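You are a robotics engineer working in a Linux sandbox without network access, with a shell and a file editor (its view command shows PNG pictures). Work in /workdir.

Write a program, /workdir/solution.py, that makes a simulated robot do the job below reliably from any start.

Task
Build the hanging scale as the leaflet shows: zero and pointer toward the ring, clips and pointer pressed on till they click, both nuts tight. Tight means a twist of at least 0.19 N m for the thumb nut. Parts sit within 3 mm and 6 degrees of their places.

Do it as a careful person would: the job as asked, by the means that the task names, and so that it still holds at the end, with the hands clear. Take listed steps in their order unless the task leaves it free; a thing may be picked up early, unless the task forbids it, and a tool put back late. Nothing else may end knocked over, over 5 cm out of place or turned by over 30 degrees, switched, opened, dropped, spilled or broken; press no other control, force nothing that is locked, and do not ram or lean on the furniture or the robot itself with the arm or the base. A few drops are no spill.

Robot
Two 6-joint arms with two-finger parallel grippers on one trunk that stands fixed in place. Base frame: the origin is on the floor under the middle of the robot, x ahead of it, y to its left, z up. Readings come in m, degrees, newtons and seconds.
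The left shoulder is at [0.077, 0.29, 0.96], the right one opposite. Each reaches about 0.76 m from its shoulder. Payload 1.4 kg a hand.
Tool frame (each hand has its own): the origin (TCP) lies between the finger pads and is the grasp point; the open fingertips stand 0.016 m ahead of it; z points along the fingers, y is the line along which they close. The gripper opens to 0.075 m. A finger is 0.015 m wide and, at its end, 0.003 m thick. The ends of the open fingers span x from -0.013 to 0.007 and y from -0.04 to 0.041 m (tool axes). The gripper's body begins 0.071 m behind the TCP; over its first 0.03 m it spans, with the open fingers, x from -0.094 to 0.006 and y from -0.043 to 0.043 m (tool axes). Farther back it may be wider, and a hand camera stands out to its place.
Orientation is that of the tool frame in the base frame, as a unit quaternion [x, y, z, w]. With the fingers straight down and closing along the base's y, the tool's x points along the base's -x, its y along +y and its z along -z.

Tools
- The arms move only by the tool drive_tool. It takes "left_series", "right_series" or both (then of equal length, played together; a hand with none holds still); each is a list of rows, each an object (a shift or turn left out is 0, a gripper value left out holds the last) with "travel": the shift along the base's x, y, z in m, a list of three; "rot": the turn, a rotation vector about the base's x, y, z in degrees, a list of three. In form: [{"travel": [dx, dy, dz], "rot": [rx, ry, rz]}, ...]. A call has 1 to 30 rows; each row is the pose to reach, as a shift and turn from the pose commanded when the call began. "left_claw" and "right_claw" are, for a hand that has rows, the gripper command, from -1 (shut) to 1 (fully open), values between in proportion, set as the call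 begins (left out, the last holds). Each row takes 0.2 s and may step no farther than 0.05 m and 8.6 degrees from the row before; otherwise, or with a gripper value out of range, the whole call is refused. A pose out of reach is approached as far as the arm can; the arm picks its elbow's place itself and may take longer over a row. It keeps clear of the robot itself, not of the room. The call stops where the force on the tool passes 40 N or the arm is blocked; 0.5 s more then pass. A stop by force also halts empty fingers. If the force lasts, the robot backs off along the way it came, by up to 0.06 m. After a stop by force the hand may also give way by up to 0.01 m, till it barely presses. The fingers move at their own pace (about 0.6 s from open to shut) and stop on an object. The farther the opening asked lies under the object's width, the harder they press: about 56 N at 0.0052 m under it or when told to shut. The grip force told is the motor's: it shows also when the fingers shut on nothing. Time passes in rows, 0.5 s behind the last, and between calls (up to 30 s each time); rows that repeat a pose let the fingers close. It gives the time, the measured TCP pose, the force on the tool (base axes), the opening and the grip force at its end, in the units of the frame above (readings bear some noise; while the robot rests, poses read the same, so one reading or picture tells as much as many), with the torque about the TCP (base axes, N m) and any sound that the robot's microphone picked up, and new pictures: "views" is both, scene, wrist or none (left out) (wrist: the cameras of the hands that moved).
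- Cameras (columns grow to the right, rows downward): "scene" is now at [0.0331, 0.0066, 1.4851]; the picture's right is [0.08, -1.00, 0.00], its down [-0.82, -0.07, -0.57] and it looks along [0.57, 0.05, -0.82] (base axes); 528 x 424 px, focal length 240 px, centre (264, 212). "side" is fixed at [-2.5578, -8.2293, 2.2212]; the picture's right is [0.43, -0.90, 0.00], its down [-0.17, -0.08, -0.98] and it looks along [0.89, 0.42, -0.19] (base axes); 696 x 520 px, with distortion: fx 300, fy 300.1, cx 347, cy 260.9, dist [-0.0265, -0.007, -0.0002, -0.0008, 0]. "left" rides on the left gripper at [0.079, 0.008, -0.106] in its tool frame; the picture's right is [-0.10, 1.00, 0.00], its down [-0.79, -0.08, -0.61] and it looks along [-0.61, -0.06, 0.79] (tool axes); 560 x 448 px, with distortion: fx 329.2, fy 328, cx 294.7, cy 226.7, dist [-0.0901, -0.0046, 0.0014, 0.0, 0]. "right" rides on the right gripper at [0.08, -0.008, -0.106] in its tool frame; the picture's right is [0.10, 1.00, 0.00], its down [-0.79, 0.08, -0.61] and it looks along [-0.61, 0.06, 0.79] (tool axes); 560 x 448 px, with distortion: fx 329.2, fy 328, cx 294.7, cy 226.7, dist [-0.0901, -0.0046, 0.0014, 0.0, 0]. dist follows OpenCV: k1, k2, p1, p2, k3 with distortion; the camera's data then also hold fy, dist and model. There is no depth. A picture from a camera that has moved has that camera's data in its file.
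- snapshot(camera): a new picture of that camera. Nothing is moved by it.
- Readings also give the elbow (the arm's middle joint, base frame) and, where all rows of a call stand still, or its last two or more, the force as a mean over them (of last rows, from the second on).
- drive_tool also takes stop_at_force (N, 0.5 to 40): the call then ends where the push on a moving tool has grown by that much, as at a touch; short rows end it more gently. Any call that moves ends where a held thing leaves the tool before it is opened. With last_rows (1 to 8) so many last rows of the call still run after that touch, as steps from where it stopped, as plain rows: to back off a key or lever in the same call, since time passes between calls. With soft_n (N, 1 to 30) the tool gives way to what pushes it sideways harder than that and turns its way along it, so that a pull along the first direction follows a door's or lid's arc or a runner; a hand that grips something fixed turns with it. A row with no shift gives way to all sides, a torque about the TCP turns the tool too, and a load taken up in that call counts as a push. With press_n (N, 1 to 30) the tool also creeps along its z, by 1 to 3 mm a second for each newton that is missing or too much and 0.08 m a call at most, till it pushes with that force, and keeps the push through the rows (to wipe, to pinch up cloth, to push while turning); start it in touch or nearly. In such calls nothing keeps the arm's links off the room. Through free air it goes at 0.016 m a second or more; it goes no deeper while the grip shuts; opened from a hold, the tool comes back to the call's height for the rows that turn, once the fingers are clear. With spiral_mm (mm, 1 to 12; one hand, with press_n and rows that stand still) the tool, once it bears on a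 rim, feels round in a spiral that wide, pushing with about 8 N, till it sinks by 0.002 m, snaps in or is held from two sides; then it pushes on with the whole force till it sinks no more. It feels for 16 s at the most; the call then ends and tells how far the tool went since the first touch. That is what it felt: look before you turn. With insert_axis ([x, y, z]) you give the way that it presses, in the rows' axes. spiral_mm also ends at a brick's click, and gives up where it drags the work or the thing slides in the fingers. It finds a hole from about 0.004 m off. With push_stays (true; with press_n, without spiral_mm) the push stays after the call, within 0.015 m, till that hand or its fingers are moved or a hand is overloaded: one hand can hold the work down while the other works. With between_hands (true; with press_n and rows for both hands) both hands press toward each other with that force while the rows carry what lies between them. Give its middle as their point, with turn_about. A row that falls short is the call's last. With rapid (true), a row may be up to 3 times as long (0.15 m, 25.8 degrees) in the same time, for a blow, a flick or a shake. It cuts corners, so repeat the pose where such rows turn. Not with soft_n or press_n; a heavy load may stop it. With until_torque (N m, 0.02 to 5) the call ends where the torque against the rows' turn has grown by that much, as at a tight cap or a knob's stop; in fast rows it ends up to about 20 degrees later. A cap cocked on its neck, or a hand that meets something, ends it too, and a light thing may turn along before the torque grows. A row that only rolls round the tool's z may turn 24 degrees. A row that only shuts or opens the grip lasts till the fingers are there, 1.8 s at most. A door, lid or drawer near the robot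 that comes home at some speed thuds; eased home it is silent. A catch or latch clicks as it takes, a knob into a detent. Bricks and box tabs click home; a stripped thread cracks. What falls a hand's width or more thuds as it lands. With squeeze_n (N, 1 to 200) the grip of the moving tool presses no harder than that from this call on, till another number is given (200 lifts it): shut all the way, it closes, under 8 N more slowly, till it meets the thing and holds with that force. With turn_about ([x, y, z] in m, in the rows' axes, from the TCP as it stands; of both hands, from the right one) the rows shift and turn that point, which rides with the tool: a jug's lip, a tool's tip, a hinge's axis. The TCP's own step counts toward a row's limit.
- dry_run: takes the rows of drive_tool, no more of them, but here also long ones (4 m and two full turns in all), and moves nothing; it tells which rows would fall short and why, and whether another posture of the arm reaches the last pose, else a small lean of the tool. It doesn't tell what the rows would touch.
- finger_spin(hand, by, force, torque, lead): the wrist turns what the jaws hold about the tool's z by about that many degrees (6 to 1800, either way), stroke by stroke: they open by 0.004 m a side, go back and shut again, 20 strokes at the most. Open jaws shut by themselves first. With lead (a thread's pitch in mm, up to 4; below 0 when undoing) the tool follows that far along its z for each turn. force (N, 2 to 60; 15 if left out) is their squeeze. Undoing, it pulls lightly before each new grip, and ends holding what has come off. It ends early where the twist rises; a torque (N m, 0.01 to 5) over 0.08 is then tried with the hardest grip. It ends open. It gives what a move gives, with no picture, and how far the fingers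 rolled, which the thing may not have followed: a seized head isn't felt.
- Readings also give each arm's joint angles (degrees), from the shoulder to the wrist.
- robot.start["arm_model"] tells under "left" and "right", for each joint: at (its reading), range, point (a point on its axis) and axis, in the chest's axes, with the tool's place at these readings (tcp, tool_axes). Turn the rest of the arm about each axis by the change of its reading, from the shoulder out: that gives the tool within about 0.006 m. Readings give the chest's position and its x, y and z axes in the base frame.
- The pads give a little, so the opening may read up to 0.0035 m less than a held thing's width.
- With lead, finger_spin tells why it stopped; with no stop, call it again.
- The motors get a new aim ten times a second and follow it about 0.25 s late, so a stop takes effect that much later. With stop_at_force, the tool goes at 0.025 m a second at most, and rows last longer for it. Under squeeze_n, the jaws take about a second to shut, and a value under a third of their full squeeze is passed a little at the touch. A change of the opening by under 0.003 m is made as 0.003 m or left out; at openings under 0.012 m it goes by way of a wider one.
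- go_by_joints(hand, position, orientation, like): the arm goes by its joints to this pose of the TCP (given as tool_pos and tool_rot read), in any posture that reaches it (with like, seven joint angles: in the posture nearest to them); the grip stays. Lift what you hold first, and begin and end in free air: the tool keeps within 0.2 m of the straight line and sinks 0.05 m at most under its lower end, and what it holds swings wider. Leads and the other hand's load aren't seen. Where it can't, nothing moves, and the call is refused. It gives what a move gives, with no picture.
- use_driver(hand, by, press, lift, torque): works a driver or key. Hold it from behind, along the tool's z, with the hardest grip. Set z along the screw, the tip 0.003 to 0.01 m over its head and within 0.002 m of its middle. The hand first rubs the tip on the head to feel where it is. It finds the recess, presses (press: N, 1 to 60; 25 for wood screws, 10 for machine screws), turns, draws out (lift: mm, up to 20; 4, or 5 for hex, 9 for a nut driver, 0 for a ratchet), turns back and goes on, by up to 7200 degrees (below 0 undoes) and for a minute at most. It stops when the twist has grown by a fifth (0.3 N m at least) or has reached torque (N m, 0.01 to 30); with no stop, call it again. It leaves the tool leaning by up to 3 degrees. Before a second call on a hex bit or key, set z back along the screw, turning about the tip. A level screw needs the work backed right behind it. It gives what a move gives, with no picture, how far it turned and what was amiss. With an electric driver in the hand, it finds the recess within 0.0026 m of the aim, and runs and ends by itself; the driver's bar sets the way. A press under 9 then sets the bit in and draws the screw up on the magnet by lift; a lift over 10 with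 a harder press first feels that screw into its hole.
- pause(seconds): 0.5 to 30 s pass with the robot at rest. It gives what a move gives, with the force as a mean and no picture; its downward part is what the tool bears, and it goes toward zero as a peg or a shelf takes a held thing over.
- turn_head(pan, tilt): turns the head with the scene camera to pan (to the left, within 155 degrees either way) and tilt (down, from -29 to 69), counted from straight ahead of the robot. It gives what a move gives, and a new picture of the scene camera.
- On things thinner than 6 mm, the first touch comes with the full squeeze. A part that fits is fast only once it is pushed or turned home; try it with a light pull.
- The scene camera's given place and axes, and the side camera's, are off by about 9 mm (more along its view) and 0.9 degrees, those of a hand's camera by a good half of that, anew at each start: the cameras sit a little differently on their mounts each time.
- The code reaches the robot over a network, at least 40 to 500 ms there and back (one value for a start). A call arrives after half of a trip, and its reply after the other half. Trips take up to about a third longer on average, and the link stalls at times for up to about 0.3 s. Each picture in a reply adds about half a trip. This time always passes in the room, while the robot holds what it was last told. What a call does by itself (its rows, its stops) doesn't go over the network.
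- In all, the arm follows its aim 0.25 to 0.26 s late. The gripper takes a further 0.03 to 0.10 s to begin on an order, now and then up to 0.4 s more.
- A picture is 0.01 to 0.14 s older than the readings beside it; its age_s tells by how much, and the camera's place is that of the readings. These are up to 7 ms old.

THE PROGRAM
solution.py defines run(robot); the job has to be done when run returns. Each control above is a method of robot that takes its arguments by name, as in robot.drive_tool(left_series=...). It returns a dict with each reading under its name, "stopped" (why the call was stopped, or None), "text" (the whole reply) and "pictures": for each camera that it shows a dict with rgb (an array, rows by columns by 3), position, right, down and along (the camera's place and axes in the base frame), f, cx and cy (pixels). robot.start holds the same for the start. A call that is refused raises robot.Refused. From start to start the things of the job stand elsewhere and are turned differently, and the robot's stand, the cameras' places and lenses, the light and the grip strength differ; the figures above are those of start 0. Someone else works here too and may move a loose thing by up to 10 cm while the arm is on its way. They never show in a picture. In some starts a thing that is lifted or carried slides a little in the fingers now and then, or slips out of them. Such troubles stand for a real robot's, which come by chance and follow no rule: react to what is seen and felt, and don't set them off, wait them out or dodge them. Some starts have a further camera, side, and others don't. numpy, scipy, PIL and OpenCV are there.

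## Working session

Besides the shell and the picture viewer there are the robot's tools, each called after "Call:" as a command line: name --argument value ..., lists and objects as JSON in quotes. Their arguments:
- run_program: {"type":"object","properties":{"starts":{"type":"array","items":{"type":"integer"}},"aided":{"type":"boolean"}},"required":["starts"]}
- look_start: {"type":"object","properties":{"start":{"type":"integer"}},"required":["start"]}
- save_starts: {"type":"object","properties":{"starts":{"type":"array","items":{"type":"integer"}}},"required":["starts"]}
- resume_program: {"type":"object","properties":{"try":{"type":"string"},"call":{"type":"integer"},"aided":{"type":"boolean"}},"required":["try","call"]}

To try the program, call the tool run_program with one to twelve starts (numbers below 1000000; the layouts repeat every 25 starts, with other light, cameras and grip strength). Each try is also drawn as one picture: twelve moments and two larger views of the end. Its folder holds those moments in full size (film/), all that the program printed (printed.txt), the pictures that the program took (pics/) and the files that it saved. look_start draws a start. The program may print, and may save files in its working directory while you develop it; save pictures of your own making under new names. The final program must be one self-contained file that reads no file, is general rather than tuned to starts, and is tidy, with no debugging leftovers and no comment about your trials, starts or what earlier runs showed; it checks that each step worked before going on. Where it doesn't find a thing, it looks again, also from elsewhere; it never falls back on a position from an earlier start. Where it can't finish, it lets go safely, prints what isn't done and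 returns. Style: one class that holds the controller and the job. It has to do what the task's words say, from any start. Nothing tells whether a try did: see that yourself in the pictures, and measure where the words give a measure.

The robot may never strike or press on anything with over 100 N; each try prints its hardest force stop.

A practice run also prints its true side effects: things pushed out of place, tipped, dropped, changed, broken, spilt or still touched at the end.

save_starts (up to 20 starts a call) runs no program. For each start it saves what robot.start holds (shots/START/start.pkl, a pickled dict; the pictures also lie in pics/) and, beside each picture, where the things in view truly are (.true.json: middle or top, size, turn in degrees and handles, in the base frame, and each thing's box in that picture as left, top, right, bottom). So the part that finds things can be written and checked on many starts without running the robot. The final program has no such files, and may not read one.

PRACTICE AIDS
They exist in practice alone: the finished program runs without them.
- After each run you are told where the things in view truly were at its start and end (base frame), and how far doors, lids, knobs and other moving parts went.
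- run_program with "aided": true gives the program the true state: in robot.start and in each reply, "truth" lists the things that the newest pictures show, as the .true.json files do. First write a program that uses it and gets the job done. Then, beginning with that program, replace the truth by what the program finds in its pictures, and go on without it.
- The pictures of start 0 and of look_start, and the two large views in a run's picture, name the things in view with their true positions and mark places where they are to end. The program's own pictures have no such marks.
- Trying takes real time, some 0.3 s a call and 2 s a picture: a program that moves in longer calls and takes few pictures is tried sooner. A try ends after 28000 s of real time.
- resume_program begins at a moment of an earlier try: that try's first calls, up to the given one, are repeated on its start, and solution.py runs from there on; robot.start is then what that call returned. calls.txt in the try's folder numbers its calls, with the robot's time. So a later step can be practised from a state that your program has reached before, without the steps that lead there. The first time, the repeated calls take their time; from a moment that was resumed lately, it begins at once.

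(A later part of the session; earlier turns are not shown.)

View /workdir/v/a.png

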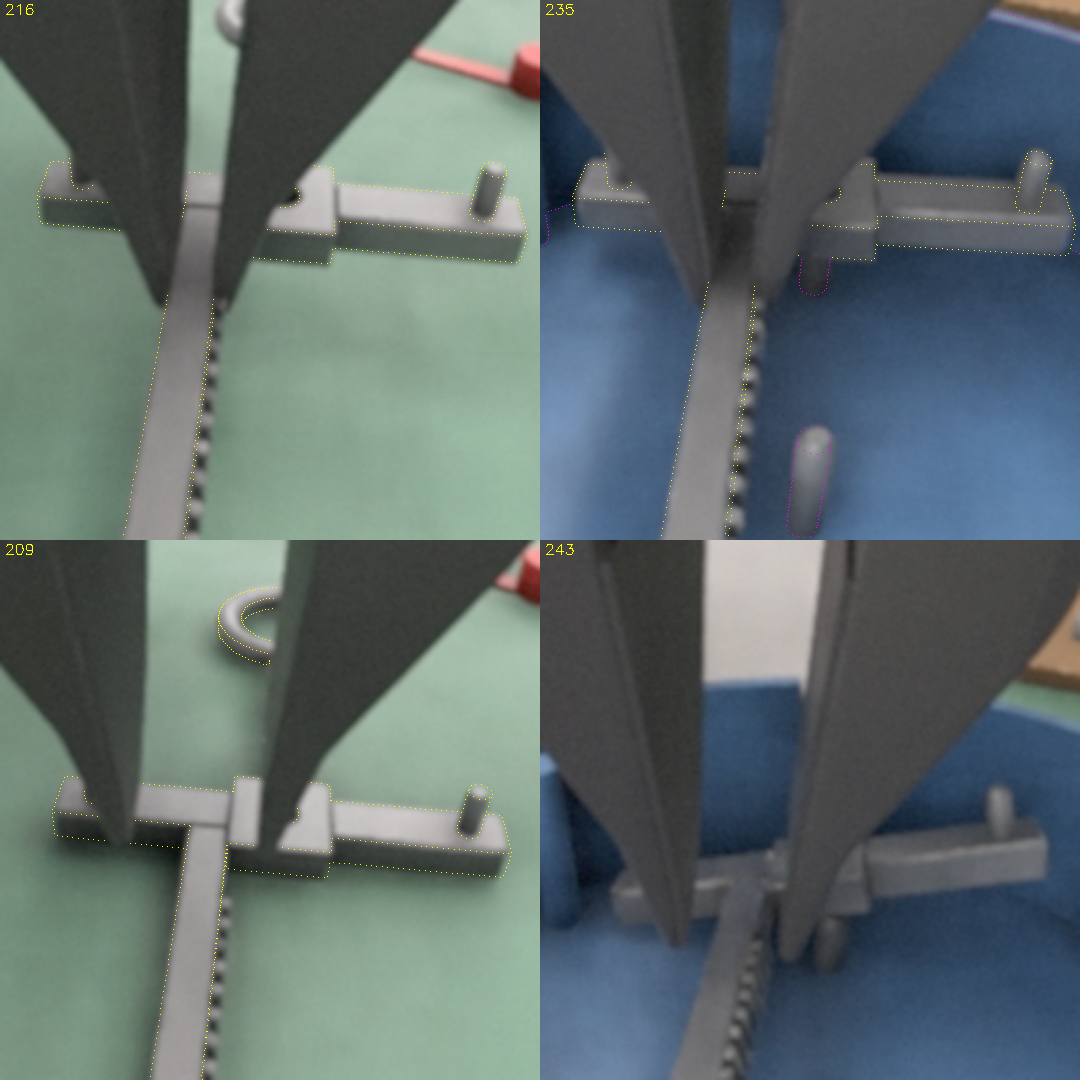

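```bash
cd /workdir && ls && wc -l src/*.py
```

```text
base.py
build.py
calib.pkl
calib.py
calib2.py
caseT.pkl
crop.py
det.py
dev.py
exp
ffit.py
fitall.py
grid.py
kin.py
lg.py
models.py
mont.py
off.py
ov.py
params.pkl
pics
runs
shapefit.py
shots
showstep.py
solution.py
src
start0
t.py
tile.py
v
vis.py
   83 src/dbg.py
  370 src/p1.py
  176 src/p2.py
  126 src/p3.py
  282 src/p4.py
  231 src/p5.py
  156 src/p6.py
  178 src/p7.py
   77 src/p8.py
 1679 total
```

```bash
cd /workdir && cat src/p1.py src/p2.py
```

```text
"""Builds the hanging scale: finds the parts with the hand cameras, then fits them in the leaflet's order."""
import cv2
import numpy as np
from scipy.optimize import least_squares
from scipy.spatial import ConvexHull
from scipy.spatial.transform import Rotation as Rot

MM, DEG = 1e-3, np.pi / 180
HANDS = ('left', 'right')


# ---------------------------------------------------------------- poses

def frame(pos=(0, 0, 0), rot=np.eye(3)):
    pos, rot = np.asarray(pos, float), np.asarray(rot, float)
    T = np.zeros(np.broadcast_shapes(pos.shape[:-1], rot.shape[:-2]) + (4, 4))
    T[..., :3, :3], T[..., :3, 3], T[..., 3, 3] = rot, pos, 1
    return T


def turn(axis, degrees):
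    """Poses that are turned about one axis."""
    return frame(rot=Rot.from_rotvec(np.multiply.outer(np.radians(degrees), np.eye(3)['xyz'.index(axis)])).as_matrix())


def inv(T):
    R = np.swapaxes(T[..., :3, :3], -1, -2)
    return frame(-(R @ T[..., :3, 3:])[..., 0], R)


def carry(T, points):
    return np.asarray(points) @ T[:3, :3].T + T[:3, 3]


def raised(T, height):
    return frame((0, 0, height)) @ T


def twist(x):
    return frame(x[..., :3], Rot.from_rotvec(x[..., 3:]).as_matrix())


def untwist(T):
    return np.concatenate([T[..., :3, 3], Rot.from_matrix(T[..., :3, :3]).as_rotvec()], -1)


def gap(A, B):
    """The shift and the turn, along the base's axes, that take pose A to pose B."""
    return untwist(frame(B[..., :3, 3] - A[..., :3, 3], B[..., :3, :3] @ np.swapaxes(A[..., :3, :3], -1, -2)))


def length(v):
    return np.linalg.norm(v, axis=-1)


def unit(v):
    return v / np.maximum(length(v), 1e-12)[..., None]


def heading(T):
    return np.degrees(np.arctan2(T[1, 0] - T[0, 1], T[0, 0] + T[1, 1]))


def doubt(T, shift, rise, lean, spin):
    """The covariance, in a body's own axes, of errors (mm and degrees) sideways, upward, in tilt and in heading."""
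    R = np.kron(np.eye(2), T[:3, :3])
    return R.T @ np.diag(np.square([shift * MM, shift * MM, rise * MM, lean * DEG, lean * DEG, spin * DEG])) @ R


# ---------------------------------------------------------------- solids

COLOURS = {'blue': (45, 95, 160), 'steel': (120, 118, 118), 'black': (42, 42, 46), 'void': (8, 8, 8), 'brass': (175, 130, 30),
           'zinc': (205, 205, 210), 'paper': (225, 215, 205), 'red': (200, 25, 25), 'wood': (120, 75, 40),
           'bench': (75, 125, 90), 'hand': (45, 43, 43), 'glass': (105, 120, 105)}
MATERIALS = list(COLOURS)
ALBEDO = np.array(list(COLOURS.values()), float)


def hull(corners, material, drawn=True):
    """A convex solid from its corners (mm). One that isn't drawn only hides what lies behind it."""
    v = np.array(corners, float) * MM
    planes = ConvexHull(v).equations
    planes = planes[np.sort(np.unique(planes.round(6) + 0.0, axis=0, return_index=True)[1])]
    on = np.abs(v @ planes[:, :3].T + planes[:, 3]) < 1e-7
    lines = [(v[i], v[j]) for i in range(len(v)) for j in range(i) if drawn and (on[i] & on[j]).sum() >= 2]
    return dict(planes=planes, lines=lines, material=MATERIALS.index(material), blocks=[v],
                centre=v.mean(0), reach=length(v - v.mean(0)).max())


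def prism(outline, z0, z1, material, drawn=True):
    return hull([(x, y, z) for z in (z0, z1) for x, y in outline], material, drawn)


def box(x0, x1, y0, y1, z0, z1, material, drawn=True):
    return prism([(x0, y0), (x1, y0), (x1, y1), (x0, y1)], z0, z1, material, drawn)


def tube(x, y, z0, z1, radius, material, bore=0.0, arc=None, lying=False):
    """A cylinder or tube along z (mm). Lying: along y, with y for its height. arc limits it to a range of degrees."""
    R = np.array([[1., 0, 0], [0, 0, 1], [0, -1, 0]]) if lying else np.eye(3)
    centre = np.array((x, (z0 + z1) / 2, y) if lying else (x, y, (z0 + z1) / 2)) * MM
    half, radius, bore = abs(z1 - z0) / 2 * MM, radius * MM, bore * MM
    a = np.radians(np.linspace(*(arc or (0, 360)), 33 if radius > 0.02 else 13))
    rims = np.array([np.c_[r * np.cos(a), r * np.sin(a), 0 * a + z] for r in (radius, bore) for z in (-half, half)])
    rims = rims @ R.T + centre
    blocks = [rims[:, i:i + 2].reshape(-1, 3) for i in range(len(a) - 1)] if bore else [rims[:2].reshape(-1, 3)]
    return dict(R=R, centre=centre, half=half, radius=radius, bore=bore, material=MATERIALS.index(material),
                arc=None if arc is None else np.radians(arc), reach=np.hypot(half, radius), blocks=blocks)


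def hole(x, y, z, radius):
    """The dark mouth of a bore."""
    return tube(x, y, z - 0.02, z + 0.02, radius, 'void')


def moved(solids, T):
    out = []
    for s in solids:
        s = dict(s, centre=carry(T, s['centre']), blocks=[carry(T, b) for b in s['blocks']])
        if 'planes' in s:
            s.update(planes=s['planes'] @ inv(T), lines=[carry(T, ends) for ends in s['lines']])
        else:
            s.update(R=T[:3, :3] @ s['R'])
        out.append(s)
    return out


def corners(solids):
    return np.vstack([b for s in solids for b in s['blocks']])


def hit_solid(s, eye, rays):
    """Distance to a solid along each ray from the eye (inf: none), and the normal there."""
    with np.errstate(divide='ignore', invalid='ignore'):
        if 'planes' in s:
            N = s['planes'][:, :3]
            rate = rays @ N.T
            t = -(N @ eye + s['planes'][:, 3]) / rate
            enter = np.where(rate < 0, t, -np.inf)
            near, far = enter.max(1), np.where(rate >= 0, t, np.inf).min(1)
            return np.where((near < far) & (near > 0), near, np.inf), N[enter.argmax(1)]
        o, d = (eye - s['centre']) @ s['R'], rays @ s['R']
        a, b = d[:, 0] ** 2 + d[:, 1] ** 2, d[:, :2] @ o[:2]
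        best, normal = np.full(len(d), np.inf), np.zeros_like(d)
        cap = np.sign(o[2])
        for radius, side in ((s['radius'], 1), (s['bore'], -1), (None, 0)):
            if radius == 0:
                continue
            if side:
                t = (-b - side * np.sqrt(b * b - a * (o[:2] @ o[:2] - radius ** 2))) / a
                p = o + t[:, None] * d
                ok, n = np.abs(p[:, 2]) <= s['half'], p * (side / radius, side / radius, 0)
            else:
                t = (cap * s['half'] - o[2]) / d[:, 2]
                p = o + t[:, None] * d
                r = np.hypot(p[:, 0], p[:, 1])
                ok, n = (r <= s['radius']) & (r >= s['bore']), np.broadcast_to((0, 0, cap), d.shape)
            ok &= (t > 0) & (t < best)
            if s['arc'] is not None:
                ok &= (np.arctan2(p[:, 1], p[:, 0]) - s['arc'][0]) % (2 * np.pi) <= s['arc'][1] - s['arc'][0]
            best[ok], normal[ok] = t[ok], n[ok]
        return best, normal @ s['R'].T


def cast(scene, rays):
    """What rays from the camera meet in a scene of (solids, pose in the camera): distance, normal, material, body."""
    dist, normal = np.full(len(rays), np.inf), np.zeros_like(rays)
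    material, body = np.full(len(rays), MATERIALS.index('bench')), np.full(len(rays), -1)
    for k, (solids, T) in enumerate(scene):
        eye, local = -T[:3, 3] @ T[:3, :3], rays @ T[:3, :3]
        to, reach = np.array([s['centre'] for s in solids]) - eye, np.array([s['reach'] for s in solids])
        close = (to @ local.T) ** 2 > ((to * to).sum(1) - reach ** 2 - 1e-9)[:, None]
        for j in np.flatnonzero(close.any(1)):
            near = np.flatnonzero(close[j])
            t, n = hit_solid(solids[j], eye, local[near])
            first = t < dist[near]
            i = near[first]
            dist[i], normal[i], material[i], body[i] = t[first], n[first] @ T[:3, :3].T, solids[j]['material'], k
    return dist, normal, material, body


def outline(solids, eye, step):
    """Points and directions along every edge and contour of the solids as seen from the eye, hidden or not."""
    points, ways = [], []

    def spaced(span, least):
        n = max(least, int(span / step))
        return (np.arange(n) + 0.5) / n

    def line(a, b):
        u = spaced(length(b - a), 1)
        points.append(a + u[:, None] * (b - a))
        ways.append(np.tile(unit(b - a), (len(u), 1)))

    def spoke(s, a):
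        return np.stack([np.cos(a), np.sin(a), 0 * a], -1) @ s['R'].T

    for s in solids:
        if 'planes' in s:
            for a, b in s['lines']:
                line(a, b)
            continue
        a0, a1 = (0, 2 * np.pi) if s['arc'] is None else s['arc']
        up = s['R'][:, 2] * s['half']
        for r in filter(None, (s['radius'], s['bore'])):
            a = a0 + (a1 - a0) * spaced(r * (a1 - a0), 12)
            for end in (up, -up) if s['half'] > 0.2 * MM else (up,):
                points.append(s['centre'] + end + r * spoke(s, a))
                ways.append(spoke(s, a + np.pi / 2))
        o = (eye - s['centre']) @ s['R']
        spread = np.arccos(min(1.0, s['radius'] / max(np.hypot(o[0], o[1]), 1e-9)))
        uprights = [(s['radius'], np.arctan2(o[1], o[0]) + k * spread) for k in (1, -1)]
        if s['arc'] is not None:
            uprights += [(r, a) for r in (s['radius'], s['bore']) for a in (a0, a1)]
        for r, a in uprights if s['half'] > 0.5 * MM else ():
            foot = s['centre'] + r * spoke(s, np.float64(a))
            line(foot - up, foot + up)
    return np.vstack(points), np.vstack(ways)


# ---------------------------------------------------------------- fitting solids to the edges in a picture

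HUE_FIRST = np.float32(2.0 * np.eye(3) - 1.3 / 3)  # a change of hue counts for more than a shadow


def make_view(picture):
    K = np.array([[picture['f'], 0, picture['cx']], [0, picture.get('fy', picture['f']), picture['cy']], [0, 0, 1.]])
    axes = Rot.from_matrix(np.array([picture['right'], picture['down'], picture['along']]).T).as_matrix()
    return dict(K=K, dist=np.array(picture.get('dist', np.zeros(5)), float), rgb=np.ascontiguousarray(picture['rgb']),
                read=frame(picture['position'], axes))


def per_picture(work):
    """Keeps what is worked out from a view's picture, for the latest picture only."""
    kept = [None, None]

    def result(view):
        if kept[0] is not view['rgb']:
            kept[:] = view['rgb'], work(view)
        return kept[1]
    return result


@per_picture
def tones(view):
    gain = np.float32(100.0 / max(np.percentile(view['rgb'].max(2), 70), 20))
    return np.log(cv2.GaussianBlur(np.float32(view['rgb']), (0, 0), 0.7) * gain + 25) @ HUE_FIRST


@per_picture
def slopes(view):
    soft = cv2.GaussianBlur(tones(view), (0, 0), 1.0)
    return [cv2.copyMakeBorder(cv2.Sobel(soft, cv2.CV_32F, *d, scale=0.125), *[64] * 4, cv2.BORDER_CONSTANT) for d in ((1, 0), (0, 1))]


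def project(view, p):
    """Pixels of points in the camera's frame."""
    k1, k2, p1, p2, k3 = view['dist']
    z = np.maximum(p[..., 2], 1e-3)
    x, y = p[..., 0] / z, p[..., 1] / z
    r = np.minimum(x * x + y * y, 2.0)
    g = 1 + r * (k1 + r * (k2 + r * k3))
    K = view['K']
    return np.stack([K[0, 0] * (x * g + 2 * p1 * x * y + p2 * (r + 2 * x * x)) + K[0, 2],
                     K[1, 1] * (y * g + p1 * (r + 2 * y * y) + 2 * p2 * x * y) + K[1, 2]], -1)


def rays_at(view, pixels):
    pixels, stop = np.array(pixels, float).reshape(-1, 1, 2), (cv2.TERM_CRITERIA_COUNT, 12, 0)
    xy = cv2.undistortPointsIter(pixels, view['K'], view['dist'], None, None, stop)[:, 0]
    return unit(np.c_[xy, np.ones(len(xy))])


def inside(view, p, border=4):
    uv, size = project(view, p), np.array(view['rgb'].shape[1::-1])
    return (p[..., 2] > 0.02) & (uv > border).all(-1) & (uv < size - 1 - border).all(-1)


def sample(image, pixels):
    grid = pixels.astype(np.float32)
    return cv2.remap(image, grid[..., 0], grid[..., 1], cv2.INTER_LINEAR, borderMode=cv2.BORDER_REPLICATE)


def edges(view, solids, T, others, spacing=3.0):
    """The edges of a body that should show in a view, with the change of colour to be expected across each."""
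    P, W = outline(solids, inv(T)[:3, 3], spacing * length(T[:3, 3]) / view['K'][0, 0])
    scene, p = [(solids, T)] + list(others), carry(T, P)
    keep = np.flatnonzero(inside(view, p))
    keep = keep[cast(scene, unit(p[keep]))[0] > length(p[keep]) - 0.5 * MM]
    if len(keep) < 10:
        return None
    uv = project(view, p[keep])
    across = unit(project(view, carry(T, P[keep] + 1e-4 * W[keep])) - uv)[:, ::-1] * (1, -1)
    _, normal, material, body = cast(scene, rays_at(view, np.vstack([uv - 1.2 * across, uv + 1.2 * across])))
    shade = np.where(body < 0, 1.0, 0.62 + 0.38 * np.maximum(normal @ view['read'][2, :3], -0.3))
    tone = (np.log(ALBEDO[material] * shade[:, None] * 0.8 + 25) @ HUE_FIRST).reshape(2, -1, 3)
    size = length(tone[1] - tone[0])
    good = (size > 0.15) & (body.reshape(2, -1) == 0).any(0)
    if good.sum() < 10:
        return None
    return dict(P=P[keep[good]], W=W[keep[good]], change=unit(tone[1] - tone[0])[good], size=size[good], across=across[good])


def find_edges(view, e, T, reach):
    """Where each expected edge lies in the picture: its normal, its offset along that (px), and its strength."""
    uv = project(view, carry(T, e['P']))
    across = unit(project(view, carry(T, e['P'] + 1e-4 * e['W'])) - uv)[:, ::-1] * (1, -1)
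    s = np.arange(-reach - 1, reach + 1.01, 0.5)
    line, along = uv[:, None] + s[None, :, None] * across[:, None], across[:, None, ::-1] * (1, -1)
    profile = np.einsum('nsc,nc->ns', sum(sample(tones(view), line + k * along) for k in (-1, 0, 1)) / 3, e['change'])
    slope, s = profile[:, 2:] - profile[:, :-2], s[1:-1]
    mid = slope[:, 1:-1]
    peak = (mid >= slope[:, :-2]) & (mid > slope[:, 2:]) & (mid > 0.012)
    merit = peak * np.minimum(mid, 0.25 * e['size'][:, None]) * np.exp(-0.5 * (s[1:-1] / (0.7 * reach)) ** 2)
    i, n = merit.argmax(1) + 1, np.arange(len(uv))
    a, b, c = slope[n, i - 1], slope[n, i], slope[n, i + 1]
    offset = s[i] + 0.25 * np.clip((a - c) / np.minimum(a - 2 * b + c, -1e-9), -1, 1)
    return across, offset, np.where(merit.max(1) > 0, b, 0)


def pose_rates(view, P, T, across):
    """How far each edge point moves along its normal (px) for a shift and a turn of the body in its own axes."""
    p = carry(T, P)
    uv = project(view, p)
    g = np.stack([((project(view, p + 1e-5 * T[:3, k]) - uv) * across).sum(1) / 1e-5 for k in range(3)], 1)
    return np.hstack([g, np.cross(P, g)])


def slide(view, e, T, reach):
    """Shifts a body in the picture, by up to reach px, to where its edges show best. Gives the pose and its merit."""
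    uv = project(view, carry(T, e['P']))
    pick = slice(None, None, max(1, len(uv) // 200))
    (gx, gy), n = slopes(view), 2 * reach + 1
    total, most = np.zeros((n, n), np.float32), 0.04 + 0.05 * e['size'][pick]
    first = np.rint(uv[pick]).astype(int) + 64 - reach
    for (u, v), (nx, ny), change, cap in zip(first, e['across'][pick], e['change'][pick], most):
        total += np.clip(gx[v:v + n, u:u + n] @ np.float32(nx * change) + gy[v:v + n, u:u + n] @ np.float32(ny * change), -0.03, cap)
    dv, du = np.array(np.unravel_index(total.argmax(), total.shape)) - reach
    a, b = rays_at(view, [uv.mean(0), uv.mean(0) + (du, dv)])
    return frame(rot=Rot.from_rotvec(np.cross(a, b)).as_matrix()) @ T, total.max() / most.sum()


def fit(view, solids, T0, spread, others=(), reaches=(5, 3, 2), search=0, start=None, spacing=3.0):
    """The pose of a body in the camera's frame from its edges, given a guess T0 with the covariance spread.

    share is the part of the expected edges that was found in place."""
    prior, T = np.linalg.inv(spread), T0 if start is None else start
    lost = dict(T=T0, share=0.0, count=0, cov=spread)
    if search:
        e = edges(view, solids, T, others, spacing)
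        if e is None:
            return lost
        T = slide(view, e, T, search)[0]
    for reach in reaches:
        e = edges(view, solids, T, others, spacing)
        if e is None:
            return lost
        for _ in range(2):
            across, offset, strength = find_edges(view, e, T, reach)
            J = pose_rates(view, e['P'], T, across)
            x, off = np.zeros(6), untwist(inv(T0) @ T)
            for _ in range(4):
                miss = offset - J @ x
                w = np.minimum(strength / 0.08, 1) / (1 + (miss / (0.25 * reach)) ** 2) ** 2 / (0.4 * reach) ** 2
                H = J.T @ (w[:, None] * J) + prior
                x = np.linalg.solve(H, J.T @ (w * offset) - prior @ off)
            T = T @ twist(x)
    good = (strength > 0.025) & (np.abs(miss) < 1.0)
    return dict(T=T, share=np.average(good, weights=np.minimum(e['size'], 0.8)), count=int(good.sum()), cov=np.linalg.inv(H))


# ---------------------------------------------------------------- the parts (mm; z up from their foot, y to the ring)

def crossbar():
    return [box(-41, 41, -5, 5, 0, 6, 'steel'), box(-9, 9, -9, 9, 0, 6.5, 'steel'), hole(0, 0, 6.5, 3.2),
            tube(-34, 0, 6, 15.5, 2, 'steel'), tube(34, 0, 6, 15.5, 2, 'steel')]


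def both_sides(make):
    return make(-1) + make(1)


SHAPES = {
    'case': [tube(0, 0, 0, 5.2, 85.3, 'blue'), tube(0, 0, 5.2, 24.3, 2.1, 'steel'),
             tube(0, 0, 5.2, 46.9, 85.3, 'blue', 81.7, (-84.5, 85.4)), tube(0, 0, 5.2, 46.9, 85.3, 'blue', 81.7, (94.6, 264.5)),
             tube(0, 52.1, 5.2, 17.3, 2.5, 'steel'), tube(0, -48, 5.2, 17.3, 2.5, 'steel')] + both_sides(lambda k: [
                 box(k * 84, k * 118, -12.3, 12.3, 40.7, 46.3, 'blue'), tube(k * 106, 0, 46.3, 65.5, 2.9, 'steel'),
                 tube(k * 57.9, 0, 5.2, 23, 5.7, 'steel'), tube(k * 57.9, 0, 23, 35.5, 2.9, 'steel'),
                 tube(k * 53.9, 53.9, 5.2, 42.9, 3.3, 'blue'), tube(k * 53.9, -53.9, 5.2, 42.9, 3.3, 'blue')]),
    'hook bar': crossbar() + [box(-4, 4, -52, 0, 0, 6, 'steel'), box(9.2, 16, 0, 69, 0, 6, 'steel'),
                              tube(0, -74, 1.2, 4.4, 17.4, 'steel', 11.7, (-135, 90))],
    'hanger': crossbar() + [box(-4, 4, 0, 51, 0, 6, 'steel'), tube(0, 68.1, 1, 6, 18.8, 'steel', 12)],
    'spring': [tube(0, 6.5, -33.7, 33.7, 6.55, 'black', lying=True)] + both_sides(
        lambda k: [tube(0, k * 50, 6.3, 6.5, 6.1, 'black', 4)]),
    'pinion': [tube(0, 0, 0, 10, 7.5, 'brass'), tube(0, 0, 10, 52.8, 5.7, 'brass'), tube(0, 0, 52.8, 60, 2.8, 'brass')],
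    'bridge': [box(-68, 68, -10, 10, 0, 5.5, 'zinc'), hole(0, 0, 5.5, 6.26), hole(-57.9, 0, 5.5, 3.1), hole(57.9, 0, 5.5, 3.1)],
    'clip': [tube(0, 0, 0, 11.2, 7.6, 'black'), hole(0, 0, 0, 3)],
    'dial': [tube(0, 0, 0, 2, 80.5, 'paper'), tube(0, 0, 1.98, 2.02, 78, 'red', 75.3), tube(0, 0, 2, 10.4, 13.5, 'black', 6.8),
             prism([(0, 61.5), (6.2, 76), (-6.2, 76)], 1.98, 2.02, 'red')],
    'pointer': [tube(0, 0, 0, 11.3, 7.8, 'red'), prism([(-3.6, 6), (3.6, 6), (0.8, 67), (-0.8, 67)], 0, 1.7, 'red'),
                prism([(-3.7, -6), (3.7, -6), (6.1, -24.9), (-6.1, -24.9)], 0, 1.7, 'red')],
    'cover': [tube(0, 0, 0, 26.4, 86.3, 'blue', 78), tube(0, 0, 26.4, 30, 83.3, 'blue', 76.8), tube(0, 0, 27.4, 27.5, 76.8, 'glass')]
    + both_sides(lambda k: [box(k * 84, k * 119, -12.2, 12.2, 0, 9.6, 'blue'), hole(k * 106, 0, 9.6, 3.35)]),
    'nut': [tube(0, 0, 0, 21, 5.7, 'brass'), tube(0, 0, 21, 33, 12.7, 'brass'), hole(0, 0, 0, 3.3)],
    'cradle': [box(-129, 129, -80, 80, 0, 18, 'wood')] + both_sides(lambda k: [
        tube(k * x, j * y, 18, z, 6, 'wood') for j in (-1, 1) for x, y, z in ((65, 65, 41), (101, 19, 62))]),
    'board': [box(-130, 130, -55, 55, 0, 8, 'wood'), box(-4, 4, 8, 48, 8, 17, 'wood'), box(-89, -81, 8, 48, 8, 17, 'wood'),
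              tube(50, -27, 8, 18, 2, 'steel'), tube(105, -27, 8, 18, 2, 'steel')],
}
SITE = [tube(0, 0, 0, 50, 105, 'blue'), box(-135, 135, -25, 25, 0, 70, 'blue'), box(-25, 25, -150, 150, 0, 20, 'blue')]
POINTS = {kind: corners(solids) for kind, solids in SHAPES.items()}
MIDDLE = {kind: (p.min(0) + p.max(0)) / 2 for kind, p in POINTS.items()}
KIT = {'board': 1, 'pinion': 1, 'cover': 1, 'dial': 1, 'hook bar': 1, 'hanger': 1, 'bridge': 1, 'spring': 2, 'pointer': 1,
       'nut': 2, 'clip': 2}
CRADLE = 18 * MM
ROUND = ('pinion', 'clip', 'nut')
TWO_WAYS = ('spring', 'bridge', 'cover')

# Where each part sits in the case.
SEATS = {kind: [frame(np.array(p) * MM) for p in places] for kind, places in {
    'hook bar': [(0, -48, 5.2)], 'hanger': [(0, 52.1, 5.2)], 'spring': [(-34, 2, 5.5), (34, 2, 5.5)],
    'pinion': [(0, 0, 5.2)], 'bridge': [(0, 0, 23)], 'clip': [(-57.9, 0, 29), (57.9, 0, 29)], 'dial': [(0, 0, 43)],
    'pointer': [(0, 0, 57)], 'cover': [(0, 0, 46.9)], 'nut': [(-106, 0, 56.5), (106, 0, 56.5)]}.items()}
# The heights in the case at which a part's foot meets what it goes over.
GATES = {'hook bar': [17.3], 'hanger': [17.3], 'spring': [14.5], 'pinion': [24.3], 'bridge': [58, 35.5], 'clip': [35.5],
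         'dial': [58], 'pointer': [65.2], 'cover': [65.5], 'nut': [65.5]}
ORDER = [(kind, i) for kind, seats in SEATS.items() for i in range(len(seats))]

# Where each part can be pinched: x, y, z, heading of the closing line, width, reach of the tips past that point, cost.
BAR = [(x, 0, 3.5, 90, 10, 2.5, abs(x) / 20) for x in (-25, -21, -17, 17, 21, 25)]
PINCHES = {
    'case': [(83.5 * np.cos(a * DEG), 83.5 * np.sin(a * DEG), 37, a, 3.7, 12, 0)
             for q in range(0, 360, 90) for a in (q + 22, q + 29, q + 62, q + 72)],
    'hook bar': BAR + [(12.4, y, 3.5, 0, 7.5, 2.5, np.hypot(y, 12) / 20) for y in (18, 26, 40, 58)]
    + [(0, -y, 3.5, 0, 8, 2.5, y / 20) for y in (18, 23, 45)],
    'hanger': BAR + [(0, y, 3.5, 0, 8, 2.5, y / 20) for y in (18, 42)] + [(0, 68, 3.5, a, 37.5, 2.5, 3.5) for a in (-45, 0, 45)],
    'spring': [(0, y, 6.5, 0, 13, 4.5, abs(y) / 20) for y in (-22, 0, 22)],
    'pinion': [(0, 0, 42, 0, 11.4, 9, 0)],
    'bridge': [(x, 0, 3.2, 90, 20, 2.2, abs(x) / 25) for x in (-50, -20, 0, 20, 50)],
    'clip': [(0, 0, 5.6, 0, 15.2, 4, 0), (0, 0, 6.7, 0, 15.2, 2.5, 0.5), (0, 0, 4.5, 0, 15.2, 2.5, 0.7)],
    'dial': [(0, 0, 6.8, a, 27, 3.3, 0) for a in range(0, 180, 15)],
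    'pointer': [(0, 0, 6.8, a, 15.6, 3.6, abs(a) / 90) for a in range(-90, 90, 15)],
    'cover': [(x, 0, 5, 90, 24.4, 4, 0) for x in (-111, -104, 104, 111)],
    'nut': [(0, 0, 27, 0, 25.4, 6, 0)],
}
# Where else a fingertip can press on a part to draw it nearer.
HANDLES = {kind: [(r * np.cos(a), r * np.sin(a), 0) for a in np.radians(np.arange(0, 360, 20))] for kind, r in (('dial', 62), ('cover', 64))}


def middle(kind, T):
    return carry(T, MIDDLE[kind])


def flesh(solids):
    """Points that fill solids, some 7 mm apart."""
    p = np.vstack([(b + u * (b[:, None] - b)).reshape(-1, 3) for s in solids for b in s['blocks']
                   for u in np.linspace(0, 0.5, 2 + int(np.ptp(b, axis=0).max() / 0.016))])
    return p[np.unique(np.rint(p / 0.007), axis=0, return_index=True)[1]]


FLESH = {kind: flesh(SHAPES[kind]) for kind in PINCHES}


def footprint(kind, T):
    """Points that cover a part as seen from above."""
    p = carry(T, FLESH[kind])[:, :2]
    return p[np.unique(np.rint(p / 0.007), axis=0, return_index=True)[1]]


def trailed(kind, T, handle, step):
    """The pose of a part after a point of it is drawn along the bench by a short step."""
    p = carry(T, FLESH[kind]) - handle
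    angle = -np.cross(p.mean(0), step)[2] / (p[:, :2] ** 2).sum(1).mean()
    return frame(handle + step) @ turn('z', np.degrees(angle)) @ frame(-handle) @ T


def alike(kind, T):
    """The poses of a part that can't be told from T. A round part on its side has its x axis level."""
    if kind in TWO_WAYS:
        return T @ turn('z', [0, 180])
    if kind not in ROUND:
        return T[None]
    if abs(T[2, 2]) > 0.94:
        return T @ turn('z', np.arange(0, 360, 15))
    return T @ turn('z', np.degrees(np.arctan2(-T[2, 0], T[2, 1])) + np.array([0, 180]))



def rests(kind, step):
    """The ways a part can lie on a level top, with its middle over the origin; headings go by so many degrees."""
    turns = turn('z', np.arange(0, 180 if kind in TWO_WAYS + ('case', 'board') else 360, step))
    poses = np.array([np.eye(4), turn('x', 180), *turns @ turn('x', 90)]) if kind in ROUND else turns
    poses = poses @ frame(-MIDDLE[kind])
    poses[:, 2, 3] -= (poses[:, 2, :3] @ POINTS[kind].T).min(1) + poses[:, 2, 3]
    return poses


# ---------------------------------------------------------------- finding parts by their colour and outline

HUES = {'bench': (0, 0), 'blue': (-0.19, 0.59), 'grey': (0.33, 0.22), 'wood': (0.68, -0.15), 'brass': (0.72, -0.9), 'red': (1.4, 0.1)}
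GREYS = {'black': (-9, 0.1), 'steel': (-9, 0.9), 'zinc': (0.1, 9), 'paper': (0.2, 9)}  # brightness beside the bench's


def coloured(view, material):
    """The pixels of a view that may be of a material. Colours are judged against the green of the bench."""
    if 'hue' not in view:
        L = np.log(cv2.GaussianBlur(view['rgb'].astype(np.float32), (0, 0), 0.8) + 6)
        green = L[(L[..., 1] - L[..., 0] > 0.17) & (L[..., 1] - L[..., 2] > 0.03)]
        L -= np.median(green, 0) if len(green) > 2000 else np.median(L) + np.array([0.1, 0.45, 0.25])
        chroma, light = L[..., ::2] - L[..., 1:2], L.mean(2)
        apart = np.array([length(chroma - np.float32(h)) for h in HUES.values()])
        apart[0] = 2 * apart[0] + (light < -0.9)
        view.update(hue=np.uint8(apart.argmin(0)), light=np.int8(30 * light.clip(-4, 4)))
    low, high = 30 * np.array(GREYS.get(material, (-9, 9)))
    return (view['hue'] == list(HUES).index('grey' if material in GREYS else material)) & (view['light'] > low) & (view['light'] < high)


def stencil(view, kind, T):
    """A part's outline, to score a picture by: positive on its main colour, negative just around. Also its corner's pixel."""
    blocks = [(b, 1 + (s['material'] != SHAPES[kind][0]['material'])) for s in SHAPES[kind] for b in s['blocks']]
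    uv = project(view, carry(T, POINTS[kind])).clip(-200, 800)
    corner = uv.min(0).astype(int) - 8
    mask, outlines = np.zeros((uv.max(0) - corner).astype(int)[::-1] + 9, np.uint8), np.int32(np.rint((uv - corner) * 8))
    for (block, value), end in zip(blocks, np.cumsum([len(b) for b, _ in blocks])):
        cv2.fillConvexPoly(mask, cv2.convexHull(outlines[end - len(block):end]), value, shift=3)
    main, around = mask == 1, (cv2.dilate(mask, disc(6)) > 0) & (cv2.dilate(mask, disc(1)) == 0)
    return np.float32(main / max(main.sum(), 1) - around / around.sum()) / 2, corner


def match(view, signs, kind, T, reach):
    """How well a part's outline matches the signs (+1: its colour, -1: another) within reach px; and the pixel of its middle."""
    weights, corner = stencil(view, kind, T)
    size = np.array(weights.shape[::-1]) + 2 * reach
    window = cv2.warpAffine(signs, np.c_[np.eye(2), reach - corner], tuple(size), flags=cv2.INTER_NEAREST)
    _, score, _, at = cv2.minMaxLoc(cv2.matchTemplate(window, weights, cv2.TM_CCORR))
    return score, project(view, carry(T, MIDDLE[kind])) + at - reach


def find_zero(view, T):
    """A dial's pose with its y axis on the red zero mark; None if that doesn't show."""
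    a = np.radians(np.arange(360))
    p = carry(T, np.stack([np.c_[-r * np.sin(a), r * np.cos(a), 0 * a + 0.002] for r in (0.067, 0.069, 0.071)]))
    rgb = np.log(sample(view['rgb'], project(view, p)) + 6.0)
    red = np.where(inside(view, p), 2 * rgb[..., 0] - rgb[..., 1] - rgb[..., 2], 0).min(0)
    red = sum(np.roll(red, k) for k in range(-2, 3)) / 5
    return T @ turn('z', red.argmax()) if red.max() > max(np.percentile(red, 90), 0) + 0.5 else None
```

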